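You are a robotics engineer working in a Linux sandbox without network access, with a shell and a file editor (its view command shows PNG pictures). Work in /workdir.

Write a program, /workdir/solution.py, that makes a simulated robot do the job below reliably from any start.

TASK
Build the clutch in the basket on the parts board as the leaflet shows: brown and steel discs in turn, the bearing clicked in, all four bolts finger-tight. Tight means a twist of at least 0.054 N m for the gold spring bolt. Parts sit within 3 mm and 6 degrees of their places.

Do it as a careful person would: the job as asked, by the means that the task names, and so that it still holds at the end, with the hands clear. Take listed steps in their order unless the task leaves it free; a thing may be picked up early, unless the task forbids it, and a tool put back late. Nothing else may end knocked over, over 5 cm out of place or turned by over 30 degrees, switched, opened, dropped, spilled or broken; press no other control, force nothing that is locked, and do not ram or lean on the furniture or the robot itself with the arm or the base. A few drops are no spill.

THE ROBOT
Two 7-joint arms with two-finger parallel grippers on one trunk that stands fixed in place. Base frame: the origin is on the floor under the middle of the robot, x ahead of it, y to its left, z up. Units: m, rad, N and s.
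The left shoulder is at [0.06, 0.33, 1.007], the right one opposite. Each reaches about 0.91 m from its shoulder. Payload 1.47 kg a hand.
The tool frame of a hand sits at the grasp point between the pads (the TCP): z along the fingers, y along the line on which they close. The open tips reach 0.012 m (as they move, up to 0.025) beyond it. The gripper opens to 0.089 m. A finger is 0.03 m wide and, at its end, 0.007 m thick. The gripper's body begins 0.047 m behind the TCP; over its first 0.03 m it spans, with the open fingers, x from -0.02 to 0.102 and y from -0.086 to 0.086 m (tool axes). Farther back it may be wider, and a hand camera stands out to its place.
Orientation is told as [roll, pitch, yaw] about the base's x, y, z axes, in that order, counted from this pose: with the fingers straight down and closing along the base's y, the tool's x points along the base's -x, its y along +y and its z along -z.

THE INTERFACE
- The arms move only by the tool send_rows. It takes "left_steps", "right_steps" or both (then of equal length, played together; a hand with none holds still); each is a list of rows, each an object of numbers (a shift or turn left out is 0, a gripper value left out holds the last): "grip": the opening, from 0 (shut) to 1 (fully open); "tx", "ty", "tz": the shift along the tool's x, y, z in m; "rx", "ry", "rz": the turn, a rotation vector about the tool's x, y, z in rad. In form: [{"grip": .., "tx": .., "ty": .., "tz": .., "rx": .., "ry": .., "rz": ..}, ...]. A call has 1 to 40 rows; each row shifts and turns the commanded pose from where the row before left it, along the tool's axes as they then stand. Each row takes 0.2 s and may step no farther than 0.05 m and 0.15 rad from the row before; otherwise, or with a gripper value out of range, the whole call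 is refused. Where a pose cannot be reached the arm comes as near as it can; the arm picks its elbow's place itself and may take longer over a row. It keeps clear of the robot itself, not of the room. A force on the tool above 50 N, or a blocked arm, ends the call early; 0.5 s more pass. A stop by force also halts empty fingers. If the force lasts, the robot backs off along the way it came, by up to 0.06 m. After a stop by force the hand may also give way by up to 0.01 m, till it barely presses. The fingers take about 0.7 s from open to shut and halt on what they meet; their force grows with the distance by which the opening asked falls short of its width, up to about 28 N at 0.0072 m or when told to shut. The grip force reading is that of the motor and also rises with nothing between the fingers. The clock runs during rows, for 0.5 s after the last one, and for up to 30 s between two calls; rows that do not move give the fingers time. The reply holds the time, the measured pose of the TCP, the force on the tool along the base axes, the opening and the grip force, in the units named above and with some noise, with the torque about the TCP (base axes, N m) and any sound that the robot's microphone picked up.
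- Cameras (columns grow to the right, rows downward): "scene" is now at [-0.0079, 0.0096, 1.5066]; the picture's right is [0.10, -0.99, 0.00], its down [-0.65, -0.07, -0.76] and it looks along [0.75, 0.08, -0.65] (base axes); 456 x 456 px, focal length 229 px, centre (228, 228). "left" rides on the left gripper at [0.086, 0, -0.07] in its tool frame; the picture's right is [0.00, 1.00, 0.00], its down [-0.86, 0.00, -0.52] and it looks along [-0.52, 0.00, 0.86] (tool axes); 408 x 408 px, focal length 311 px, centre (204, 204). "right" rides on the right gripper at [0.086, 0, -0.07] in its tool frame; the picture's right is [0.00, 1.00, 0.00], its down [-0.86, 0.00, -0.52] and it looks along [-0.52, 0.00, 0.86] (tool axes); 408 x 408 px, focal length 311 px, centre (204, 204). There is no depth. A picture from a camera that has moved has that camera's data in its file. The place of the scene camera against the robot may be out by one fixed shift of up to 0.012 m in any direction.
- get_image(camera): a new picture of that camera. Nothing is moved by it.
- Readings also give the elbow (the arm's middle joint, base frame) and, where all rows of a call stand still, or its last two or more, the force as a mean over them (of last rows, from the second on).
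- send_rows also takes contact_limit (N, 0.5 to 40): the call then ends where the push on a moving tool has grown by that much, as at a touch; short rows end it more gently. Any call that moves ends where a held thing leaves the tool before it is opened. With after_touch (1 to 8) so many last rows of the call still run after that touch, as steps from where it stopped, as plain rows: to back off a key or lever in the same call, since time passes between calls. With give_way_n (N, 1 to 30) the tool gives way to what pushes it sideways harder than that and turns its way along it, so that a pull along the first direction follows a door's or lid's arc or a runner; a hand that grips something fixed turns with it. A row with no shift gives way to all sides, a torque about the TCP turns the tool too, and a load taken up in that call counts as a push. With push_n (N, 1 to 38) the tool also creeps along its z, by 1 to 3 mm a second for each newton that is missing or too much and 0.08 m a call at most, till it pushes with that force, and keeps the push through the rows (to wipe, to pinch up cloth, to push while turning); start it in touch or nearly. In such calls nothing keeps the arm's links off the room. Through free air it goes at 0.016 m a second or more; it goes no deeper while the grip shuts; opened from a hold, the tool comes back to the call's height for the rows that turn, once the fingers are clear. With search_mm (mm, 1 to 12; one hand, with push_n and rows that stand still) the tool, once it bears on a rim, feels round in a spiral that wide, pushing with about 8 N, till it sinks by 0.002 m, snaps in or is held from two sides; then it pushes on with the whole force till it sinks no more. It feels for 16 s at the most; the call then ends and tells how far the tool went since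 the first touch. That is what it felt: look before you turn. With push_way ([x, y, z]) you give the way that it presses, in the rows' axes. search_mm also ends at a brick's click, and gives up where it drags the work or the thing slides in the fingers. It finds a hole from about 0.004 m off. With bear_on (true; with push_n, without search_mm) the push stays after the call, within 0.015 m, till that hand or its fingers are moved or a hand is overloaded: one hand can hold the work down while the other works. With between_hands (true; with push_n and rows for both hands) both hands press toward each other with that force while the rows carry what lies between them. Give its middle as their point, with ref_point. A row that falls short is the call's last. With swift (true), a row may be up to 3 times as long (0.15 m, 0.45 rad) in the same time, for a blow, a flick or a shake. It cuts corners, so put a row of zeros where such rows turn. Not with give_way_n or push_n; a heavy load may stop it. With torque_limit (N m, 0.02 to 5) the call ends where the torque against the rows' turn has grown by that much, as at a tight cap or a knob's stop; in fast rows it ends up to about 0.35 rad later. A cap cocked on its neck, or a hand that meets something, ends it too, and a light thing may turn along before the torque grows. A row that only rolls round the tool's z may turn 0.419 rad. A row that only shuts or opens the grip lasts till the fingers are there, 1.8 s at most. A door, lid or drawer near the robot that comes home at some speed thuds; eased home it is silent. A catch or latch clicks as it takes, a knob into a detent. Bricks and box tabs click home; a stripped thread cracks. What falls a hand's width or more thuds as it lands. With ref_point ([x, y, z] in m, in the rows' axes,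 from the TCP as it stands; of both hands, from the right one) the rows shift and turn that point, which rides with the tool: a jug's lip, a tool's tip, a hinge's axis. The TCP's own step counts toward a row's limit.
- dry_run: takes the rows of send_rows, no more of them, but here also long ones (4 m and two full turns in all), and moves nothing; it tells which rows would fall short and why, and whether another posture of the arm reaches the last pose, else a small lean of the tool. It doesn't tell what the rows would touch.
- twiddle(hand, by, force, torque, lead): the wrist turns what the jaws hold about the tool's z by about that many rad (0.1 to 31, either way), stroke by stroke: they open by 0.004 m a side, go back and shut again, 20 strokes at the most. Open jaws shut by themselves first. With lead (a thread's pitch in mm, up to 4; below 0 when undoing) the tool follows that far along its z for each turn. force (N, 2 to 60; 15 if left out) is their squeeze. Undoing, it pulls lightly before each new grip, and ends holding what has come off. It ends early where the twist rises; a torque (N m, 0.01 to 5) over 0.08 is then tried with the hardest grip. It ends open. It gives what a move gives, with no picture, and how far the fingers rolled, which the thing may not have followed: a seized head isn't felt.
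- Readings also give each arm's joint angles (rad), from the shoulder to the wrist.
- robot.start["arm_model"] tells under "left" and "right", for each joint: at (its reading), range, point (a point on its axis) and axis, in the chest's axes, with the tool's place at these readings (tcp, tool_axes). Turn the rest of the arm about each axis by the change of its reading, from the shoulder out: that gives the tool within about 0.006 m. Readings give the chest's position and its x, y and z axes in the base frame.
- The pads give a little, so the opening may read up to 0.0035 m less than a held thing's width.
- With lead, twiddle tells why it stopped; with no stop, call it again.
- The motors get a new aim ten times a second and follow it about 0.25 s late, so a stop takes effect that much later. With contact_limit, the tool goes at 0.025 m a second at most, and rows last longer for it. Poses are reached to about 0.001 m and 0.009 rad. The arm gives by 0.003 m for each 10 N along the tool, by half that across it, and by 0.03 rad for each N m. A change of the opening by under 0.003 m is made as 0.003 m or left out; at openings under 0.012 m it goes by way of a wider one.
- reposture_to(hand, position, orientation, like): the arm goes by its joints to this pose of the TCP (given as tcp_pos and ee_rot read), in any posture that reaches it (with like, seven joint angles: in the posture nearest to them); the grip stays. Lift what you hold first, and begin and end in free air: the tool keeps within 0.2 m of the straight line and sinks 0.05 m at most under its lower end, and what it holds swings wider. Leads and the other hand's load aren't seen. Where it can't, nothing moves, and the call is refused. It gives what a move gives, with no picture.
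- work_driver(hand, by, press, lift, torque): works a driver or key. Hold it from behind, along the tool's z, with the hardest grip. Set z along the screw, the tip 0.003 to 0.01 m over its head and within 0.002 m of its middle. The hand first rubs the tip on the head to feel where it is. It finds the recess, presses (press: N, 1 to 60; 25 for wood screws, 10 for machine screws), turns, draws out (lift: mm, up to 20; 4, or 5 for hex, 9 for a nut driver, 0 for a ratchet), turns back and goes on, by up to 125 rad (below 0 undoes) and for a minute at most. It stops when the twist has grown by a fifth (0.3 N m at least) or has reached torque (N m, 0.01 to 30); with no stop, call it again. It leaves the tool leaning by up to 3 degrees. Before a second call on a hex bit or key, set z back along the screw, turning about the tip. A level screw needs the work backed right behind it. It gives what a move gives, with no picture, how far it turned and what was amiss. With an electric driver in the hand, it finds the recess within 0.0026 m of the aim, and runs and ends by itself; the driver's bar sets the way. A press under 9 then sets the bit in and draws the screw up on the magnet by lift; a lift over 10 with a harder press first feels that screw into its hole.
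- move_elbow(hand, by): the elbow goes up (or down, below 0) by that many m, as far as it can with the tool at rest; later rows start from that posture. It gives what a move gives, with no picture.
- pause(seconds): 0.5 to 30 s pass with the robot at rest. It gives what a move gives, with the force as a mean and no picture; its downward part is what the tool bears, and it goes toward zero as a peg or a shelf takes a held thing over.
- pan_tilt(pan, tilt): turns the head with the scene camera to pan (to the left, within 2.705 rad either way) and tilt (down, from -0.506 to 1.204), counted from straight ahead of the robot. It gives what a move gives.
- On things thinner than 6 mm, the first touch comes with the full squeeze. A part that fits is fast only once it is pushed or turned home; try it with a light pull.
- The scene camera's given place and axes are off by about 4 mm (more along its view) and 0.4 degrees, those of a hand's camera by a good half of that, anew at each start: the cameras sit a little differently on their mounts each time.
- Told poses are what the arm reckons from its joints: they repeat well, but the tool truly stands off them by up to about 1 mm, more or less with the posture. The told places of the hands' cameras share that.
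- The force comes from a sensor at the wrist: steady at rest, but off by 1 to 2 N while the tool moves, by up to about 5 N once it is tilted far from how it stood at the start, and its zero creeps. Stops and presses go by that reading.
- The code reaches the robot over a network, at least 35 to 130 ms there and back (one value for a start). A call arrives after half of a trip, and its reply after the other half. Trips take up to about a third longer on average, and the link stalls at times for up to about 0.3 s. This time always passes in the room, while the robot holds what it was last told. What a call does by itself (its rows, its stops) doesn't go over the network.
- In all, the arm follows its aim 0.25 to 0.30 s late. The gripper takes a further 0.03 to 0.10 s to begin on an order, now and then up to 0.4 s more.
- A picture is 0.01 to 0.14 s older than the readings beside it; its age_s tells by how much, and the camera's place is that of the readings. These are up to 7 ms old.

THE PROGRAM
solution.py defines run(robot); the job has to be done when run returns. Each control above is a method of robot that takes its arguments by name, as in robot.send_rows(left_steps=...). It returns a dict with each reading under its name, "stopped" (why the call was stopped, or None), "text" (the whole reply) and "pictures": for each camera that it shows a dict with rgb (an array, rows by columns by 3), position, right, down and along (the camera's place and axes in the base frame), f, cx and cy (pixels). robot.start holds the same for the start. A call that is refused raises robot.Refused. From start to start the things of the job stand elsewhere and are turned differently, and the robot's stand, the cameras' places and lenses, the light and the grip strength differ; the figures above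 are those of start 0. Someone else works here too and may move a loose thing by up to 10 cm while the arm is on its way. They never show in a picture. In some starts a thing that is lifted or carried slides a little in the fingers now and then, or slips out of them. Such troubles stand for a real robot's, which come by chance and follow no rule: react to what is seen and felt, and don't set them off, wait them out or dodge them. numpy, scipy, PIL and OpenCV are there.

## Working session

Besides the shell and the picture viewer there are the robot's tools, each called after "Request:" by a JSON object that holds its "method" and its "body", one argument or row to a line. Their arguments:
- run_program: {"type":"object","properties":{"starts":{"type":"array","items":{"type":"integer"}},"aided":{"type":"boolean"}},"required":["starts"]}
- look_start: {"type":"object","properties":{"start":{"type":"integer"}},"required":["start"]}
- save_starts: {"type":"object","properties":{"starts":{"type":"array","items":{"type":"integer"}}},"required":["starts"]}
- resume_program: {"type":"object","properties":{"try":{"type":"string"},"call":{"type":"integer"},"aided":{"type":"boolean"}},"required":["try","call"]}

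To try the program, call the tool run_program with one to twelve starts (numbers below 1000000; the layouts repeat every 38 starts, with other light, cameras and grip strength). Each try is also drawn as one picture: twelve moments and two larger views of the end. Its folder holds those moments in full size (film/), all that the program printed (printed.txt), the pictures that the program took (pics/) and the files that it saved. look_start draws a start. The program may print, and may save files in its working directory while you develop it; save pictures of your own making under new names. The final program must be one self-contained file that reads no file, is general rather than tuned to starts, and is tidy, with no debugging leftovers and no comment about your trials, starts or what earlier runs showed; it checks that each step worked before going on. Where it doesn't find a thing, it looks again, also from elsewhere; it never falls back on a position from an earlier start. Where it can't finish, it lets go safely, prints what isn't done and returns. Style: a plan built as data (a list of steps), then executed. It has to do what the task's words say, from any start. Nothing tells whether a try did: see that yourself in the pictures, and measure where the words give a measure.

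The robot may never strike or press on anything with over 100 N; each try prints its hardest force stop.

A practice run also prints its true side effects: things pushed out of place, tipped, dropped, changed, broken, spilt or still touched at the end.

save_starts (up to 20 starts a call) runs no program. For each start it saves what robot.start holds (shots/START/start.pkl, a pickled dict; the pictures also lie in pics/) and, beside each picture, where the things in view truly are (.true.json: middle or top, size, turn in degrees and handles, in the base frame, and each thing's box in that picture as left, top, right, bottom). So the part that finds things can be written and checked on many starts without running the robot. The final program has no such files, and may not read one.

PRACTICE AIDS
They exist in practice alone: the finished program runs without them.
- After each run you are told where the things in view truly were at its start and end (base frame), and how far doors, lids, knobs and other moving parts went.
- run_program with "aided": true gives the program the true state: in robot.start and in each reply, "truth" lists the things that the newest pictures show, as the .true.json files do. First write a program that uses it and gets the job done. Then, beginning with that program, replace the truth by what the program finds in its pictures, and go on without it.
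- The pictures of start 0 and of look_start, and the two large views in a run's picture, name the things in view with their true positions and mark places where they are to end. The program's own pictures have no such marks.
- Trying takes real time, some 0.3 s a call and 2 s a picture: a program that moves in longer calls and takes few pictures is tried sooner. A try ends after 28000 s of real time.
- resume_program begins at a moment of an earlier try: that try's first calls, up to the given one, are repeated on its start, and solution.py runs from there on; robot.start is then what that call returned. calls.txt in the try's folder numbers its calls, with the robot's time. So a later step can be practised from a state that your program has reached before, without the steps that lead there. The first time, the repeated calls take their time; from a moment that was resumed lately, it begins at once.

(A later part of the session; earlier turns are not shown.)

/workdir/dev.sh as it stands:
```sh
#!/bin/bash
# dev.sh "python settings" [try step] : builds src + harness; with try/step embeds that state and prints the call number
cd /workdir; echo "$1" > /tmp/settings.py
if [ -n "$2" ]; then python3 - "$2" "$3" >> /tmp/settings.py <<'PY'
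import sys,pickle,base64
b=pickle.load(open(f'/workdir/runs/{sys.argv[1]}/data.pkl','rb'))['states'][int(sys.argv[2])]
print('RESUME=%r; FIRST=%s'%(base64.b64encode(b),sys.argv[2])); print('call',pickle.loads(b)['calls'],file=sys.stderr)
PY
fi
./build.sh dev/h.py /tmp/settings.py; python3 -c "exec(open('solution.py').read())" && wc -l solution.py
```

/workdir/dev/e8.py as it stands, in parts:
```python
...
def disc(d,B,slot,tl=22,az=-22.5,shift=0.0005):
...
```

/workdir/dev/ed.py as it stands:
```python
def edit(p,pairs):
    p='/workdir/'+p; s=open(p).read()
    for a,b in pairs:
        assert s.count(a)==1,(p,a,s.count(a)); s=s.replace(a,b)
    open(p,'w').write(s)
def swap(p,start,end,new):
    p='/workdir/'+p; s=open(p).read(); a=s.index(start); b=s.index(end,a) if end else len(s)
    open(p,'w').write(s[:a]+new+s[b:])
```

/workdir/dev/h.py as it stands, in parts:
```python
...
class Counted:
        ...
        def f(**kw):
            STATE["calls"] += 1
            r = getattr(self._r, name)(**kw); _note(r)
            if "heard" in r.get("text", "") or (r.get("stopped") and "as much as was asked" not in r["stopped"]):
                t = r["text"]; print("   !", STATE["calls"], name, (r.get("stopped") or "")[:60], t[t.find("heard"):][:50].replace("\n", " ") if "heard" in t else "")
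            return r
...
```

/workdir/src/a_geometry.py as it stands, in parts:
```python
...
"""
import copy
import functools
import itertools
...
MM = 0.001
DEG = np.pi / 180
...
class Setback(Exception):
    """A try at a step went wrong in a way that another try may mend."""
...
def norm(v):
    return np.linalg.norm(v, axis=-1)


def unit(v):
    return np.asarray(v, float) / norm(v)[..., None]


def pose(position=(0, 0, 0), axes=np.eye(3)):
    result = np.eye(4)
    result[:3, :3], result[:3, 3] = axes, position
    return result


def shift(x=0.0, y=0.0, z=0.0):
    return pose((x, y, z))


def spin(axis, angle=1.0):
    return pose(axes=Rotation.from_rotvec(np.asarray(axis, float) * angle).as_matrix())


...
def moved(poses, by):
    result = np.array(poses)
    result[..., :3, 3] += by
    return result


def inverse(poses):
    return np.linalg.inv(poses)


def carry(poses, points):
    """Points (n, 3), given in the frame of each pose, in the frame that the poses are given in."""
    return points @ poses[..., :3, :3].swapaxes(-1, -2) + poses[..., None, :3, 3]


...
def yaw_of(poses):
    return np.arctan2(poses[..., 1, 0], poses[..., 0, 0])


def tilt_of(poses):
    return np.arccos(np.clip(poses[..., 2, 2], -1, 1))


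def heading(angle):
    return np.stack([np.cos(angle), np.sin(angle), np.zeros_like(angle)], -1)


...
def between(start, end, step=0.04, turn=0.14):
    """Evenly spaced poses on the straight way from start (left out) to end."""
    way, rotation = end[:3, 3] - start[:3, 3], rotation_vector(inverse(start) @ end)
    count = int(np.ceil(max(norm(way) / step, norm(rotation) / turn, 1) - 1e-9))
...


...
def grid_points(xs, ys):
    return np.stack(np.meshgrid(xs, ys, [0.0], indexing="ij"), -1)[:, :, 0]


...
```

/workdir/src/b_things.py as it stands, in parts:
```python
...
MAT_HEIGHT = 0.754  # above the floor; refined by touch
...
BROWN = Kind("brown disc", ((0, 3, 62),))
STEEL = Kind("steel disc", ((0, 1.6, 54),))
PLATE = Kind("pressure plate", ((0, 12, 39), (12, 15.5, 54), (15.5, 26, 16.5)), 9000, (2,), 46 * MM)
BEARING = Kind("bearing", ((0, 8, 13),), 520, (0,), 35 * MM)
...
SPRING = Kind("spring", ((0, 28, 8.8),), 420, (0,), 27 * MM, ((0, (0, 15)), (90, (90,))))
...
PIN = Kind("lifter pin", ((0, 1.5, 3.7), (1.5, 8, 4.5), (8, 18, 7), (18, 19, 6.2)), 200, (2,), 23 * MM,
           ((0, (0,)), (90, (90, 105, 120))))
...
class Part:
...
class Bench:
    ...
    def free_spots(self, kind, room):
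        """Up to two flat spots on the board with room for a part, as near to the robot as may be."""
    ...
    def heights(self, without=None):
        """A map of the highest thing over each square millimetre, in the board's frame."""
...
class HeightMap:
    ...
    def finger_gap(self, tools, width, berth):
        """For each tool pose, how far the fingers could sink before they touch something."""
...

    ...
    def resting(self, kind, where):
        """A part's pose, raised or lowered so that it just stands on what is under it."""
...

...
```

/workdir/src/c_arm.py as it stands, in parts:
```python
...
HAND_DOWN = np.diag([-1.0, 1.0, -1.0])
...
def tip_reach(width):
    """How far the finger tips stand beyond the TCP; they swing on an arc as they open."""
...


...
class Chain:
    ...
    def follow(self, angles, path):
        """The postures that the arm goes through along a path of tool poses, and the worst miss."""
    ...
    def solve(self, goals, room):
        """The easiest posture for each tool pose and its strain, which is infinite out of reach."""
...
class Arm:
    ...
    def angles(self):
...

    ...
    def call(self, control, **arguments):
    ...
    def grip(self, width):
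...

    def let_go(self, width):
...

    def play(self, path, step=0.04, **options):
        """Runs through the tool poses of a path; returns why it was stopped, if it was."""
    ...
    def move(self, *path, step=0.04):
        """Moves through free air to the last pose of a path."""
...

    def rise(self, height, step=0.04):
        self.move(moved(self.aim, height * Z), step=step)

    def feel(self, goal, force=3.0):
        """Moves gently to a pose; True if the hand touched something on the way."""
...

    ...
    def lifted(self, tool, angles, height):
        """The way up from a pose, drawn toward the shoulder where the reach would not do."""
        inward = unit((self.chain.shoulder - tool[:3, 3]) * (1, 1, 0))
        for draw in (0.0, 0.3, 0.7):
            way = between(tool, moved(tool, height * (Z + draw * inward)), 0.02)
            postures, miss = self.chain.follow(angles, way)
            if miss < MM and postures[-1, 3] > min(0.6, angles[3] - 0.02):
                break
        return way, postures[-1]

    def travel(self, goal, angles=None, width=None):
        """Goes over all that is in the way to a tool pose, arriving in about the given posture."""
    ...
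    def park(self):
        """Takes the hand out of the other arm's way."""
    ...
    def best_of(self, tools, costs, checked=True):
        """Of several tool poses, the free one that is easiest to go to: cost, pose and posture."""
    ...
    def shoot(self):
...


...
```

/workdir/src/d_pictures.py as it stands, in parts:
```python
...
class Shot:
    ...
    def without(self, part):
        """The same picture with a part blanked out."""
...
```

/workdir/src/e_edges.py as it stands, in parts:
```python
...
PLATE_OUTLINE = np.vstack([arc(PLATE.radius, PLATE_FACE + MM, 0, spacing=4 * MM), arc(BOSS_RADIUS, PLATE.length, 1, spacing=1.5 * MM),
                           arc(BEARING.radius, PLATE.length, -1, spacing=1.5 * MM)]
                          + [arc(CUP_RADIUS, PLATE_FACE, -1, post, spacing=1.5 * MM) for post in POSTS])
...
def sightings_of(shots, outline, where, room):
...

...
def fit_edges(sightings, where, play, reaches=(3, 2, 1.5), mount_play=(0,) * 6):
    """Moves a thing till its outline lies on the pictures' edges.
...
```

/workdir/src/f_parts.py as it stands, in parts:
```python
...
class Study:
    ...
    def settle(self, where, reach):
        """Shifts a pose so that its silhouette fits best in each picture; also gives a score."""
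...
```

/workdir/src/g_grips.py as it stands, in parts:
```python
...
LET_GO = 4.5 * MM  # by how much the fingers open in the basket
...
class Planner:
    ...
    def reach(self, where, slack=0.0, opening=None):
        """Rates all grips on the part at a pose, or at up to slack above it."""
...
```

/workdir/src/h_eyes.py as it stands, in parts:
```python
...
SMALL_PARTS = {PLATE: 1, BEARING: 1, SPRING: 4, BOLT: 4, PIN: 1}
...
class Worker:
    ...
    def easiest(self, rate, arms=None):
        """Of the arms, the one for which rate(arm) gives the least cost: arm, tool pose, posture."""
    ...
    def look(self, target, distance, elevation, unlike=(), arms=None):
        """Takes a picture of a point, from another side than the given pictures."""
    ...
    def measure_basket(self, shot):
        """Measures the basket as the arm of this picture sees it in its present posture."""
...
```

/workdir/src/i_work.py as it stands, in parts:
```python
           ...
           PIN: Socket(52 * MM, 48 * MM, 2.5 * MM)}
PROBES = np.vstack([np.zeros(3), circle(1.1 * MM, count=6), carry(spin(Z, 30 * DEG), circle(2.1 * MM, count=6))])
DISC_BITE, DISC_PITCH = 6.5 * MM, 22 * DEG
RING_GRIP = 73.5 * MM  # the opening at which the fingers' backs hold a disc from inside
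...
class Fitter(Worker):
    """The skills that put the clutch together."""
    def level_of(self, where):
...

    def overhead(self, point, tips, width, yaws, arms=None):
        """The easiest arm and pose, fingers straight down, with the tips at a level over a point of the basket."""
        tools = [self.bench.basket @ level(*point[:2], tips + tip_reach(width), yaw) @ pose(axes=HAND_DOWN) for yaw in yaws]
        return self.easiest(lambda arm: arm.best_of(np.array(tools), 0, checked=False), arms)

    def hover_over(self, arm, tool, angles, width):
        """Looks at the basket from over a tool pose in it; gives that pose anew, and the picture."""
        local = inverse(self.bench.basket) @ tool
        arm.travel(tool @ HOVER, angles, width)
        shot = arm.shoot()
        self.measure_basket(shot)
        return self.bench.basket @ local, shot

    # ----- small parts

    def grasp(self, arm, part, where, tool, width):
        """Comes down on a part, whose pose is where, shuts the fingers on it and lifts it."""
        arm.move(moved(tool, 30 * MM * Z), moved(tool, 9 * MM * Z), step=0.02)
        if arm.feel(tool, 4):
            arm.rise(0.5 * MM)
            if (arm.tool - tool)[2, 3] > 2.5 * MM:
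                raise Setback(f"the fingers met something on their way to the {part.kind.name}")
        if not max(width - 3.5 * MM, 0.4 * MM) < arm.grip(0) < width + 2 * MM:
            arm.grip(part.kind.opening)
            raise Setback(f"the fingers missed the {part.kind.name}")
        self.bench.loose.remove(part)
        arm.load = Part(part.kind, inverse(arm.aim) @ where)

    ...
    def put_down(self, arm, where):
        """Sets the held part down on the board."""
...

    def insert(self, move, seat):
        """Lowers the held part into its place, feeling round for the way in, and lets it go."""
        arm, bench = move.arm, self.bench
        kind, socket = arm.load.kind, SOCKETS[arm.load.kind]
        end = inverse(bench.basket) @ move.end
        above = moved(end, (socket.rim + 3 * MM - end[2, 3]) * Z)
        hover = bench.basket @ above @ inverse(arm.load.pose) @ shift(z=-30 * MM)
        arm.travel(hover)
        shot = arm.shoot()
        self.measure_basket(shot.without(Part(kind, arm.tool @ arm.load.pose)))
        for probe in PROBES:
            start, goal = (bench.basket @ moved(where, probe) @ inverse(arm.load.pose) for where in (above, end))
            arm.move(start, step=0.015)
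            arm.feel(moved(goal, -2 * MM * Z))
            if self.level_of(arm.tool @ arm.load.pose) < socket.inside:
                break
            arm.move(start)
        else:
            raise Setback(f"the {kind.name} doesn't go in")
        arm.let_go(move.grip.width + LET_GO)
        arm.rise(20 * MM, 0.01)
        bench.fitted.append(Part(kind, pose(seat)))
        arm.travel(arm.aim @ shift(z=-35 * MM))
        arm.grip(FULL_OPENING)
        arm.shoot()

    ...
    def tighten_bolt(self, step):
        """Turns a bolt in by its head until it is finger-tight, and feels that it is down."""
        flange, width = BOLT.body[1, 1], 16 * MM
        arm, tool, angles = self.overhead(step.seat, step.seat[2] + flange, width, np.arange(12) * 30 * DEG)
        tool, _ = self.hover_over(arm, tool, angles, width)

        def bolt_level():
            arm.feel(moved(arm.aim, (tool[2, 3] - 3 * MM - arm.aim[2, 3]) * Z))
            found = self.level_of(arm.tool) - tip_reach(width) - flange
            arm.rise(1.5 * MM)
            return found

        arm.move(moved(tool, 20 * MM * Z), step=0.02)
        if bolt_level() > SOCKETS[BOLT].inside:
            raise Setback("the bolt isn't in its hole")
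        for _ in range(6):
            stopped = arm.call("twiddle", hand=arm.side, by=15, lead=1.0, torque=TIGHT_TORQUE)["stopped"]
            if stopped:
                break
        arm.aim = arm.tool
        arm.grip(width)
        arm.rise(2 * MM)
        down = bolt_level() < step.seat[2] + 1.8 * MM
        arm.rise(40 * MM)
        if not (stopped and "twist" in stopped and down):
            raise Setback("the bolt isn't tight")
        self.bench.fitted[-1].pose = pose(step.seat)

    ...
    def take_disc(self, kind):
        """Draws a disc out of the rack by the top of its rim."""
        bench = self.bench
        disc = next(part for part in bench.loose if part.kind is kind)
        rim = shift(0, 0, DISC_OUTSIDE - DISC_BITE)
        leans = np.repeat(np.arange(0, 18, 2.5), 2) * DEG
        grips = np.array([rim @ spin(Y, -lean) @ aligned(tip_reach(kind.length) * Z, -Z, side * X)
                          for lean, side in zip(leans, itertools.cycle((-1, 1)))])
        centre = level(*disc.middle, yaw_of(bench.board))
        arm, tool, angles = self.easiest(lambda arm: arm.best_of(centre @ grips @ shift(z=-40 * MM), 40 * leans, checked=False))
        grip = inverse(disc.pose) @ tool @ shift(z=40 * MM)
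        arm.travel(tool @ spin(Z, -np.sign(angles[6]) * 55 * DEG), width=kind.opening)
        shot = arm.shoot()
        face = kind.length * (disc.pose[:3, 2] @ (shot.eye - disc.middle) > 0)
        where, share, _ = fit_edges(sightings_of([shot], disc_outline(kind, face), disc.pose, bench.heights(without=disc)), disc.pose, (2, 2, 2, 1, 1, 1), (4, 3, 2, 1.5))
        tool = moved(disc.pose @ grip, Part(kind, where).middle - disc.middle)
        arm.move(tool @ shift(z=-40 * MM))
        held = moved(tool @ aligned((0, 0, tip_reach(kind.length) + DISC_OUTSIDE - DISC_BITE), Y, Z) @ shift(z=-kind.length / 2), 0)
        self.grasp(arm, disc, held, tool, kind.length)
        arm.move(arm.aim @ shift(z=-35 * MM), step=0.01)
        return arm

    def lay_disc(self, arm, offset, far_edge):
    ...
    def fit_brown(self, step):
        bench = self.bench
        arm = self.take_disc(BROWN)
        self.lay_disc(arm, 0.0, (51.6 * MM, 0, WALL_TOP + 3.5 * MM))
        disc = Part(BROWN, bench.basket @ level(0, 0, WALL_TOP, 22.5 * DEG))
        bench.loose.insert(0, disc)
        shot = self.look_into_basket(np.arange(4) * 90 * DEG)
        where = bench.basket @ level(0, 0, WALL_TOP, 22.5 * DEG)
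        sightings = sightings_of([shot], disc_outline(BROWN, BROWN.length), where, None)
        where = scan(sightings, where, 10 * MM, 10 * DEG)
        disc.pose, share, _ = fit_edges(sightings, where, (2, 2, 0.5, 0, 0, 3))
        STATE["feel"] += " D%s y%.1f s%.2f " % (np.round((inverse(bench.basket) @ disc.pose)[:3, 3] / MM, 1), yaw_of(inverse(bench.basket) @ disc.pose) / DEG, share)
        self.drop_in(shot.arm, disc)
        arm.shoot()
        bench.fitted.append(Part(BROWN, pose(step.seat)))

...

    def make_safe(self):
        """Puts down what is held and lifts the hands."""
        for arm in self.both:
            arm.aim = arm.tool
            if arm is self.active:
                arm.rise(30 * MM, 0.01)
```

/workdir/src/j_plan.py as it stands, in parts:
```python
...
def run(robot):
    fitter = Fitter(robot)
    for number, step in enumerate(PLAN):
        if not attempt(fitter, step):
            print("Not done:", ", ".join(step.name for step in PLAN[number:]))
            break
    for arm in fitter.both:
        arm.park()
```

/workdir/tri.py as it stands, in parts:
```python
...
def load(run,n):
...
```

View /tmp/v.png

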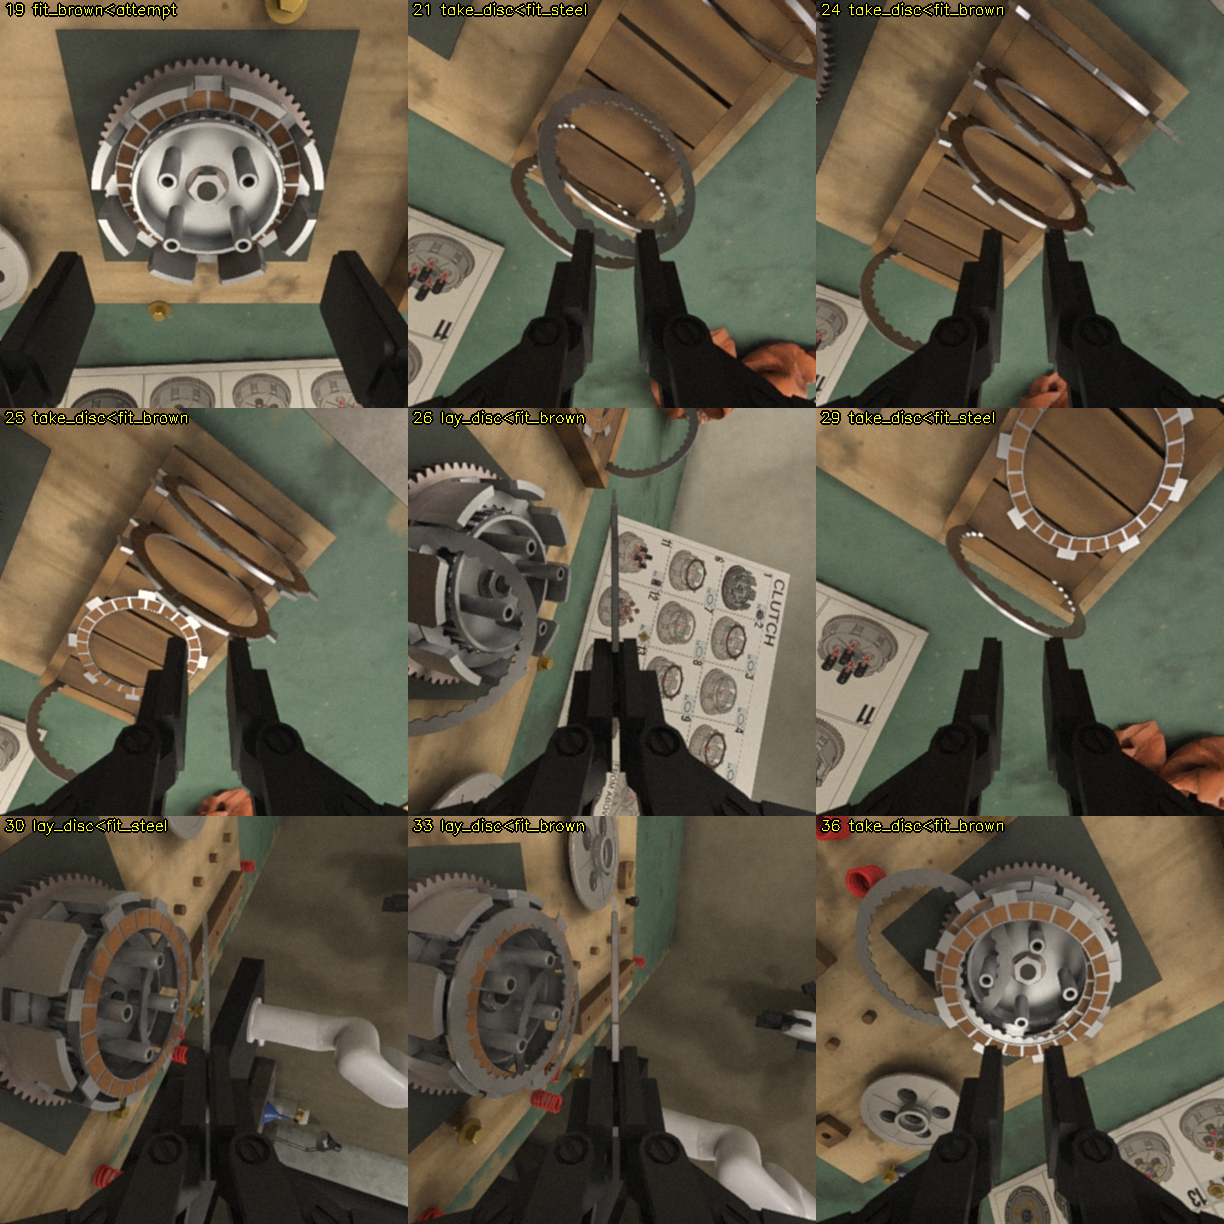

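```bash
cd /workdir && cat > /tmp/e.py <<'EOF'
exec(open('/workdir/dev/ed.py').read())
edit('src/c_arm.py',[
('''    def rise(self, height, step=0.04):
        self.move(moved(self.aim, height * Z), step=step)
''','''    def settle(self, goal, step=0.04):
        """Moves to a pose, and then takes out what the arm is off by when it is at rest."""
        self.move(goal, step=step)
        self.call("pause", seconds=0.5)
        self.aim = self.tool
        self.move(goal)

    def rise(self, height, step=0.04):
        self.move(self.lifted(self.aim, self.angles, height)[0][-1], step=step)

    def reaches(self, goal):
        """Whether the straight way to a pose is within reach."""
        postures, miss = self.chain.follow(self.angles, between(self.aim, goal, 0.02))
        return miss < MM and postures[:, 3].min() > 0.5
'''),
("if miss < MM and postures[-1, 3] > min(0.6, angles[3] - 0.02):","if miss < MM and postures[-1, 3] > min(0.5 if height < 0.025 else 0.6, angles[3] - 0.02):"),
])
swap('src/i_work.py','PROBES = ','DISC_BITE','''PROBES = [probe for i, j, _ in grid_points(range(-4, 5), range(-4, 5)).reshape(-1, 3)
          for probe in [0.8 * MM * (i * X + j * heading(60 * DEG))] if norm(probe) < 2.6 * MM]
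''')
swap('src/i_work.py','    def overhead(','    # ----- small parts','''    def overhead(self, point, tips, width, yaws, arms=None):
        """The easiest arm and pose, fingers pointing down, with the tips at a level over a point of the basket."""
        spot, leans = (self.bench.basket @ shift(*point[:2], tips))[:3, 3], np.repeat([0, 2, 4, 6], len(yaws))

        def rate(arm):
            across = unit(np.cross(spot - arm.chain.shoulder, Z))
            tools = np.array([pose(spot) @ spin(across, lean * DEG) @ spin(Z, yaw_of(self.bench.basket) + yaw)
                              @ pose(axes=HAND_DOWN) @ shift(z=-tip_reach(width)) for lean, yaw in zip(leans, itertools.cycle(yaws))])
            over = arm.chain.solve(moved(tools, 25 * MM * Z), self.bench.heights())[1]
            return arm.best_of(tools, over + 0.3 * leans ** 2, checked=False)
        return self.easiest(rate, arms)

    def hover_over(self, arm, tool, angles, width):
        """Looks at the basket from over a tool pose in it; gives that pose anew, and the picture."""
        local = inverse(self.bench.basket) @ tool
        way, posture = arm.lifted(tool, angles, 55 * MM)
        arm.travel(way[-1], posture, width)
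        shot = arm.shoot()
        self.measure_basket(shot)
        return self.bench.basket @ local, shot

''')
edit('src/i_work.py',[
('''        arm.move(moved(tool, 30 * MM * Z), moved(tool, 9 * MM * Z), step=0.02)
''','''        arm.move(moved(tool, 30 * MM * Z), step=0.02)
        arm.settle(moved(tool, 9 * MM * Z), 0.02)
'''),
('''        STATE["feel"] += " D%s y%.1f s%.2f " % (np.round((inverse(bench.basket) @ disc.pose)[:3, 3] / MM, 1), yaw_of(inverse(bench.basket) @ disc.pose) / DEG, share)
''',''),
('''        arm.move(arm.aim @ shift(z=-35 * MM), step=0.01)
        return arm
''','''        arm.move(arm.aim @ shift(z=-33 * MM), step=0.01)
        out = moved(arm.aim, 0.042 * Z - 0.13 * bench.board[:3, 1])
        if arm.reaches(out):
            arm.move(out, step=0.02)
        return arm
'''),
('''        arm.move(moved(tool, 20 * MM * Z), step=0.02)
        if bolt_level()''','''        arm.settle(moved(tool, 20 * MM * Z), 0.02)
        if bolt_level()'''),
('''        arm.rise(40 * MM)
        if not (stopped''','''        arm.rise(15 * MM)
        arm.rise(25 * MM)
        if not (stopped'''),
])
swap('src/i_work.py','        shot = arm.shoot()\n        self.measure_basket(shot.without(Part(kind, arm.tool @ arm.load.pose)))\n        for probe','        arm.let_go(move.grip.width + LET_GO)','''        shot = arm.shoot().without(Part(kind, arm.tool @ arm.load.pose))
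        self.measure_basket(shot)
        offset = self.plate_offset(shot, seat) if kind in (BEARING, SPRING, PIN) else 0
        untried, levels = list(PROBES), {}
        while min(levels.values(), default=np.inf) > socket.inside:
            if not untried:
                raise Setback(f"the {kind.name} doesn't go in")
            deepest = [probe for probe, found in levels.items() if found < min(levels.values()) + 3 * MM]
            probe = untried.pop(norm(untried - np.mean(deepest or [(0, 0, 0)], 0)).argmin())
            start, goal = (bench.basket @ moved(where, offset + probe) @ inverse(arm.load.pose) for where in (above, end))
            if levels:
                arm.move(moved(arm.aim, (start - arm.aim)[2, 3] * Z), start, step=0.015)
            else:
                arm.settle(start, 0.015)
            arm.feel(moved(goal, -2 * MM * Z))
            levels[tuple(probe)] = self.level_of(arm.tool @ arm.load.pose)
''')
edit('src/i_work.py',[
('''    def insert(self, move, seat):''','''    def plate_offset(self, shot, seat):
        """How far a seat on the pressure plate is from its place, as the plate has some play."""
        basket, plate = self.bench.basket, next(part for part in self.bench.fitted if part.kind is PLATE)
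        sightings = sightings_of([shot], PLATE_OUTLINE, basket @ plate.pose, self.bench.heights())
        where, share, _ = fit_edges(sightings, basket @ plate.pose, (0.7, 0.7, 1, 0, 0, 1.5))
        offset = carry(inverse(basket) @ where @ inverse(plate.pose), np.array([seat]))[0] - seat
        return offset * (1, 1, 0) * (share > 0.35)

    def insert(self, move, seat):'''),
])
swap('src/i_work.py','    def make_safe(self):',None,'''    def set_aside(self, arm):
        """Puts the held part down on a free spot of the board, the same way up."""
        bench, kind, room = self.bench, arm.load.kind, self.bench.heights()
        axes = pose(axes=(arm.aim @ arm.load.pose)[:3, :3])
        places = np.array([room.resting(kind, pose(spot) @ spin(Z, yaw) @ axes)
                           for spot in bench.free_spots(kind, room) for yaw in np.arange(8) * 45 * DEG])
        tools = places @ inverse(arm.load.pose)
        tools = moved(tools, np.maximum(0, MM - room.finger_gap(tools, kind.opening, 0))[:, None] * Z)
        _, tool, _ = self.easiest(lambda arm: arm.best_of(tools, 0, checked=False), [arm])
        part = Part(kind, tool @ arm.load.pose)
        self.put_down(arm, part.pose)
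        bench.loose.insert(0, part)

    def make_safe(self):
        """Lifts the working hand clear and puts down what it holds."""
        arm = self.active
        if arm:
            arm.aim = arm.tool
            with contextlib.suppress(Setback):
                arm.rise(24 * MM, 0.01)
                arm.rise(20 * MM)
            with contextlib.suppress(Setback):
                if arm.load and arm.load.kind in SMALL_PARTS:
                    self.set_aside(arm)
''')
edit('src/a_geometry.py',[("import copy\n","import contextlib\nimport copy\n")])
edit('src/j_plan.py',[("        arm.park()","        with contextlib.suppress(Setback):\n            arm.park()")])
EOF
python3 /tmp/e.py && cat > dev/x3.py <<'EOF'
_attempt = attempt
def attempt(f, step):
    if step.kind not in (BROWN, STEEL): return _attempt(f, step)
    try: step.skill(f, step)
    except Setback as e:
        print(step.name, e); arm = f.active; p = (arm.tool @ shift(z=0.07))[:3, 3]
        print("  at", carry(inverse(f.bench.board), p[None])[0] / MM, "tilt", tilt_of(arm.tool) / DEG)
        if arm.load: return False
        f.make_safe(); p[2] = MAT_HEIGHT + 0.03; shots = []
        for el in 70, 55, 55: shots.append(f.look(p, 0.26, el, shots))
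        print("  discs", [(t["name"][:5], np.round(carry(inverse(f.bench.board), np.array([t["centre"]]))[0] / MM).tolist(), t["tilt"]) for t in TRUTH["now"] if "disc" in t["name"]])
    return True
_po = Fitter.plate_offset
def plate_offset(self, shot, seat):
    r = _po(self, shot, seat); STATE["feel"] += " P%.1f,%.1f" % tuple(r[:2] / MM); return r
Fitter.plate_offset = plate_offset
EOF
./dev.sh "$(cat dev/x3.py)"; python3 - <<'EOF'
print([1140+l for l in (7,10,13,16,17,24,27,32,34,0,36,12)])
EOF
```

```text
1945 solution.py
[1147, 1150, 1153, 1156, 1157, 1164, 1167, 1172, 1174, 1140, 1176, 1152]
```

Request:
{"method": "run_program", "body": {
  "starts": [1147,1150,1153,1156,1157,1164,1167,1172,1174,1140,1176,1152],
  "aided": true
}}

```text
start 1147: the program ran to its end; ended at 1150 s after 720 calls; force stops 0; side effects: none; picture: runs/031_start1147/film.png
truly, at the start (base frame, m): brown friction disc middle [0.607, 0.298, 0.81], turned -90.0 degrees; steel clutch disc middle [0.751, 0.298, 0.805], turned -90.0 degrees; brown friction disc middle [0.643, 0.298, 0.81], turned -90.0 degrees; steel clutch disc middle [0.787, 0.298, 0.805], turned -90.0 degrees; brown friction disc middle [0.679, 0.298, 0.81], turned -90.0 degrees; steel clutch disc middle [0.823, 0.298, 0.805], turned -90.0 degrees; brown friction disc middle [0.715, 0.298, 0.81], turned -90.0 degrees; four-cup pressure plate middle [0.785, -0.09, 0.765], turned -90.0 degrees; red clutch spring middle [0.604, -0.082, 0.766], turned -169.0 degrees; red clutch spring middle [0.576, -0.042, 0.766], turned -98.0 degrees; red clutch spring middle [0.598, 0.066, 0.766], turned -34.0 degrees; red clutch spring middle [0.878, -0.216, 0.754], turned -43.0 degrees; black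 lifter pin middle [0.655, -0.241, 0.761], turned -143.0 degrees; gold spring bolt middle [0.663, -0.016, 0.763], turned 77.0 degrees; gold spring bolt middle [0.73, -0.178, 0.763], turned -138.0 degrees; gold spring bolt middle [0.611, -0.016, 0.763], turned 78.0 degrees
truly, at the end (base frame, m): brown friction disc middle [0.725, 0.09, 0.789], turned 135.0 degrees; brown friction disc middle [0.725, 0.09, 0.784], turned 135.0 degrees; brown friction disc middle [0.725, 0.091, 0.78], turned 135.0 degrees; brown friction disc middle [0.725, 0.09, 0.775], turned 180.0 degrees; four-cup pressure plate middle [0.725, 0.091, 0.791], turned -91.0 degrees; red clutch spring middle [0.745, 0.072, 0.794], turned 143.0 degrees; red clutch spring middle [0.706, 0.072, 0.794], turned -24.0 degrees; red clutch spring middle [0.745, 0.11, 0.794], turned -155.0 degrees; red clutch spring middle [0.707, 0.109, 0.794], turned -79.0 degrees; gold spring bolt middle [0.663, -0.016, 0.763], turned 77.0 degrees; gold spring bolt middle [0.613, -0.023, 0.759], turned -27.0 degrees; blue release bearing middle [0.725, 0.091, 0.802], turned -88.0 degrees; clutch basket with hub middle [0.725, 0.09, 0.782], turned -90.0 degrees; clutch parts board middle [0.715, 0.06, 0.758], turned -90.0 degrees
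0 finding the parts  c77 t124  | 
1 brown disc 1  c122 t199  -102.7 g2.8 -68.3 -40.7 -38.0 | [0.3 0.7 1.2] t0 y180
2 steel disc 1  c150 t243  -98.9 g1.6 -47.0 | [0.2 1.5 1. ] t180 y-76
3 brown disc 2  c197 t314  -101.4 g2.8 -72.0 T40.6 -38.8 | [0.5 1.3 0.9] t0 y135
4 steel disc 2  c226 t365  -97.3 g2.0 -50.4 | [0.1 0.2 0.2] t0 y123
5 brown disc 3  c273 t434  -102.5 g2.8 -71.2 -40.9 -39.5 | [0.4 0.5 0.3] t0 y135
6 steel disc 3  c304 t489  -96.6 g2.8 -56.8 | [0.3 1.4 0.7] t0 y122
7 brown disc 4  c349 t559  -101.2 g2.8 -71.7 -41.8 -39.7 | [0.7 1.1 0.6] t0 y135
   move pressure plate tilt 0: right lean 30 w33 tools 30/30 -> seat c4.5
8 pressure plate  c390 t626  -20.9 g33.2 T29.2 | [ 0.1 -0.2  0.1] t0 y-90
   move bearing tilt 0: right lean 0 w26 tools 0/0 -> 0 c7.8
9 bearing  c471 t752  -1.3 g25.2 T-1.2 -2.8 g26.0 P-0.1,-0.2 -45.6 | [-1.   0.2  0. ] t0 y-87
   ! 479 send_rows  heard: snap
10 clicking the bearing in  c480 t766  g0.0 T53.0 | [ 0.1 -0.8  0.4] t0 y-87
   move spring tilt 0: left lean -15 w17 tools 15/15 -> seat c1.0
11 spring 1  c521 t824  -17.5 g17.6 P0.1,-0.7 T25.2 | [0.7 0.4 0.7] t0 y-154
12 spring 2  c557 t877  -16.8 g17.6 P0.0,-0.6 -25.3 | [ 0.1 -0.3  0.4] t0 y-23
   move spring tilt 0: left lean 15 w17 tools 15/15 -> seat c0.7
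13 spring 3  c604 t944  -18.8 g18.0 P-0.2,-0.2 T36.1 T39.1 T39.1 T26.3 | [ 0.8  0.4 -0. ] t0 y144
   move spring tilt 0: right lean 30 w17 tools 30/30 -> seat c3.6
14 spring 4  c659 t1040  -2.0 g18.0 P-0.2,-0.4 T37.9 T37.9 T37.9 T27.8 | [ 0.7 -0.4  0.2] t0 y-79
   move bolt tilt 0: left lean 15 w10 tools 15/15 -> seat c1.6
bolt 1: the fingers missed the bolt
bolt 1: no grip takes the bolt from where it lies
bolt 1: no grip takes the bolt from where it lies
15 bolt 1 FAILED c720 t1149  -16.4 g0.0 |

start 1150: the program ran to its end; ended at 1759 s after 882 calls; force stops 0; side effects: none; picture: runs/031_start1150/film.png
truly, at the start (base frame, m): brown friction disc middle [0.254, 0.534, 0.81], turned -45.0 degrees; steel clutch disc middle [0.356, 0.636, 0.805], turned -45.0 degrees; brown friction disc middle [0.279, 0.559, 0.81], turned -45.0 degrees; steel clutch disc middle [0.381, 0.661, 0.805], turned -45.0 degrees; brown friction disc middle [0.305, 0.585, 0.81], turned -45.0 degrees; steel clutch disc middle [0.407, 0.687, 0.805], turned -45.0 degrees; brown friction disc middle [0.33, 0.61, 0.81], turned -45.0 degrees; four-cup pressure plate middle [0.654, 0.385, 0.765], turned -45.0 degrees; red clutch spring middle [0.56, 0.607, 0.749], turned -41.0 degrees; red clutch spring middle [0.701, 0.311, 0.766], turned 9.0 degrees; red clutch spring middle [0.408, 0.306, 0.754], turned 86.0 degrees; red clutch spring middle [0.712, 0.227, 0.766], turned 45.0 degrees; black lifter pin middle [0.804, 0.32, 0.761], turned 72.0 degrees; gold spring bolt middle [0.681, 0.473, 0.751], turned -163.0 degrees; gold spring bolt middle [0.631, 0.244, 0.763], turned 140.0 degrees; gold spring bolt middle [0.465, 0.253, 0.751], turned 162.0 degrees
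truly, at the end (base frame, m): four-cup pressure plate middle [0.485, 0.472, 0.791], turned 45.0 degrees; gold spring bolt middle [0.77, 0.447, 0.751], turned -53.0 degrees; clutch basket with hub middle [0.484, 0.471, 0.782], turned -45.0 degrees; clutch parts board middle [0.499, 0.442, 0.758], turned -45.0 degrees; clutch leaflet middle [0.68, 0.723, 0.873], turned -59.0 degrees
stopped in row 4 (left hand): the held thing left the tool;  
steel disc 1 the left arm was stopped: the held thing left the tool
  at [ 26.98 207.89  85.53] tilt 179.885408440976
  discs [('brown', [-118.0, 208.0, 57.0], 90), ('steel', [28.0, 208.0, 52.0], 88), ('brown', [-82.0, 208.0, 57.0], 90), ('steel', [62.0, 208.0, 52.0], 90), ('brown', [-46.0, 208.0, 57.0], 90), ('steel', [99.0, 208.0, 52.0], 90), ('brown', [-0.0, 1.0, 22.0], 0)]
2 steel disc 1  c152 t241  -96.5 g1.7 | 
3 brown disc 2  c197 t307  -101.8 g2.7 -71.8 -41.1 -39.9 | [ 0.1  0.7 -1. ] t0 y-135
4 steel disc 2  c225 t357  -97.2 g1.7 -51.9 | [-0.8 -1.4 -0.1] t0 y-149
5 brown disc 3  c270 t425  -102.5 g2.7 -71.9 -40.2 -39.4 | [ 0.  -0.8 -0.7] t0 y90
6 steel disc 3  c298 t471  -97.4 g1.7 -55.3 | [-0.1 -0.8 -1. ] t0 y32
7 brown disc 4  c344 t540  -102.5 g2.7 -71.7 T40.4 -39.4 | [-1.1 -0.2 -1.3] t0 y90
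8 pressure plate  c381 t593  -17.3 g33.3 T37.7 | [ 0.8 -0.   0.3] t0 y45
   move bearing tilt 0: left lean -15 w26 tools 15/15 -> 0 c8.6
9 bearing  c446 t693  --6.7 g25.5 T-0.4 -2.5 g25.5 P0.9,0.1 T46.6 | [ 0.7 -0.2  0.8] t0 y50
   ! 454 send_rows  heard: snap
10 clicking the bearing in  c455 t707  g0.0 T53.6 | [ 1.1 -0.7  0.8] t0 y50
   move spring tilt 0: left lean 15 w17 tools 15/15 -> seat c0.8
11 spring 1  c497 t770  -18.2 g18.0 P0.8,-0.2 T54.7 T54.6 T26.0 | [-0.  -0.1  0.7] t0 y151
12 spring 2  c532 t814  -5.3 g17.7 P1.0,-0.1 T25.4 | [ 0.9 -0.6  0.6] t0 y127
13 spring 3  c569 t865  -15.8 g17.7 P0.8,0.3 T24.4 | [ 0.9 -0.2  0.6] t0 y9
   move spring tilt 90: left lean -60 w17 tools 30/46 -> 15 c9.7
14 spring 4  c632 t963  --5.4 g18.0 T0.1 -16.0 g17.3 P1.0,0.0 T34.5 | [ 0.2 -0.   0.7] t180 y37
15 bolt 1  c667 t1010  -14.8 g9.9 T50.3 | [0.2 0.2 0.7] t0 y-164
   ! 680 twiddle the twist at the wrist rose to the torque asked for 
16 tightening bolt 1  c686 t1174  T64.0 T58.0 | [-0.7  0.9  0.9] t0 y-163
17 bolt 2  c738 t1255  -2.4 g11.2 T54.5 T49.5 | [-0.9  0.5  0.8] t0 y1
   ! 751 twiddle the twist at the wrist rose to the torque asked for 
18 tightening bolt 2  c757 t1420  T63.8 T58.0 | [-0.5 -0.   0.7] t0 y-2
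19 bolt 3  c794 t1469  -2.5 g10.5 T50.3 | [-0.2  0.1  0.9] t0 y-166
   ! 807 twiddle the twist at the wrist rose to the torque asked for 
20 tightening bolt 3  c813 t1633  T63.8 T58.0 | [-0.5  0.   0.8] t0 y-167
bolt 4: no grip takes the bolt from where it lies
bolt 4: no grip takes the bolt from where it lies
bolt 4: no grip takes the bolt from where it lies
21 bolt 4 FAILED c882 t1759  |

start 1153: the program ran to its end; ended at 2015 s after 963 calls; force stops 0; side effects: none; picture: runs/031_start1153/film.png
truly, at the start (base frame, m): brown friction disc middle [0.457, 0.348, 0.81], turned -90.0 degrees; steel clutch disc middle [0.601, 0.348, 0.805], turned -90.0 degrees; brown friction disc middle [0.493, 0.348, 0.81], turned -90.0 degrees; steel clutch disc middle [0.637, 0.348, 0.805], turned -90.0 degrees; brown friction disc middle [0.529, 0.348, 0.81], turned -90.0 degrees; steel clutch disc middle [0.673, 0.348, 0.805], turned -90.0 degrees; brown friction disc middle [0.565, 0.348, 0.81], turned -90.0 degrees; four-cup pressure plate middle [0.653, -0.022, 0.765], turned 73.0 degrees; red clutch spring middle [0.587, -0.133, 0.766], turned -151.0 degrees; red clutch spring middle [0.396, 0.065, 0.754], turned 90.0 degrees; red clutch spring middle [0.463, 0.091, 0.766], turned 49.0 degrees; red clutch spring middle [0.723, -0.187, 0.754], turned 54.0 degrees; black lifter pin middle [0.499, -0.234, 0.75], turned -171.0 degrees; gold spring bolt middle [0.409, 0.14, 0.751], turned -35.0 degrees; gold spring bolt middle [0.719, -0.122, 0.751], turned 133.0 degrees; gold spring bolt middle [0.483, 0.038, 0.762], turned 157.0 degrees
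truly, at the end (base frame, m): four-cup pressure plate middle [0.574, 0.139, 0.791], turned -180.0 degrees; gold spring bolt middle [0.556, 0.121, 0.808], turned -35.0 degrees
102.3 g3.0 -71.4 -40.0 -39.2 | [ 0.3 -0.4  0.2] t0 y-180
2 steel disc 1  c143 t225  -97.6 g1.5 -47.2 | [-0.8 -0.4  0.5] t0 y166
3 brown disc 2  c186 t295  -102.0 g3.0 -71.3 -40.7 -39.3 | [ 0.5 -0.2  0.6] t0 y180
4 steel disc 2  c216 t345  -98.0 g1.5 -51.5 | [-0.2  0.7 -0. ] t0 y169
5 brown disc 3  c262 t415  -101.8 g3.0 -72.7 -39.9 -39.5 | [-0.  -0.3 -0.1] t0 y45
6 steel disc 3  c289 t460  -97.8 g1.5 -55.2 | [ 0.1 -1.4  0.6] t0 y-14
7 brown disc 4  c335 t528  -101.9 g3.0 -71.1 -39.9 -39.4 | [-0.2 -0.5  0.3] t0 y45
8 pressure plate  c371 t580  -18.4 g32.6 -36.6 | [ 0.9  0.7 -0.1] t0 y-180
bearing: no grip takes the bearing from where it lies
   move bearing tilt 45: left lean 0 w26 tools 45/0 -> seat c4.2
9 bearing  c424 t654  --8.4 g25.2 P0.7,0.5 -45.9 | [-0.8 -0.5 -0.1] t0 y-19
   ! 432 send_rows  heard: snap
10 clicking the bearing in  c433 t668  g0.0 T53.3 | [ 0.  -0.3  0.3] t0 y-19
11 spring 1  c469 t720  -16.6 g17.0 P-0.3,-0.3 T26.0 | [-1.3 -0.7 -0.1] t0 y154
12 spring 2  c522 t799  -17.1 g18.1 P-0.4,-0.5 T26.4 | [-0.6  0.7  0.2] t0 y-122
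   move spring tilt 0: left lean -15 w17 tools 15/15 -> seat c0.7
13 spring 3  c570 t876  -6.2 g17.8 P-0.5,-0.3 T25.8 | [-0.1 -1.4 -0. ] t0 y-89
   move spring tilt 0: right lean -15 w17 tools 15/15 -> seat c1.1
14 spring 4  c646 t983  -7.5 g17.8 P-0.2,-0.4 T56.1 T39.7 T26.8 | [-0.6  0.5  0.2] t0 y133
   move bolt tilt 118: right lean 120 w20 tools 4/60 -> 60 c10.0
   move bolt tilt 58: right lean -15 w10 tools 43/15 -> seat c2.4
15 bolt 1  c710 t1091  -6.2 g19.6 T0.9 -8.1 g11.5 T49.2 | [-0.7  0.8 -0. ] t0 y-143
   ! 726 twiddle the twist at the wrist rose to the torque asked for 
16 tightening bolt 1  c732 t1260  T63.0 T57.0 | [-0.4 -0.5  0. ] t0 y-142
17 bolt 2  c781 t1329  -1.5 g11.1 T49.2 | [-0.8  0.6  0.1] t0 y-34
   ! 794 twiddle the twist at the wrist rose to the torque asked for 
18 tightening bolt 2  c800 t1495  T63.4 T57.2 | [-0.5  0.8  0.1] t0 y-35
19 bolt 3  c836 t1547  -2.9 g11.5 T50.4 | [-0.5  0.9  0.1] t0 y-59
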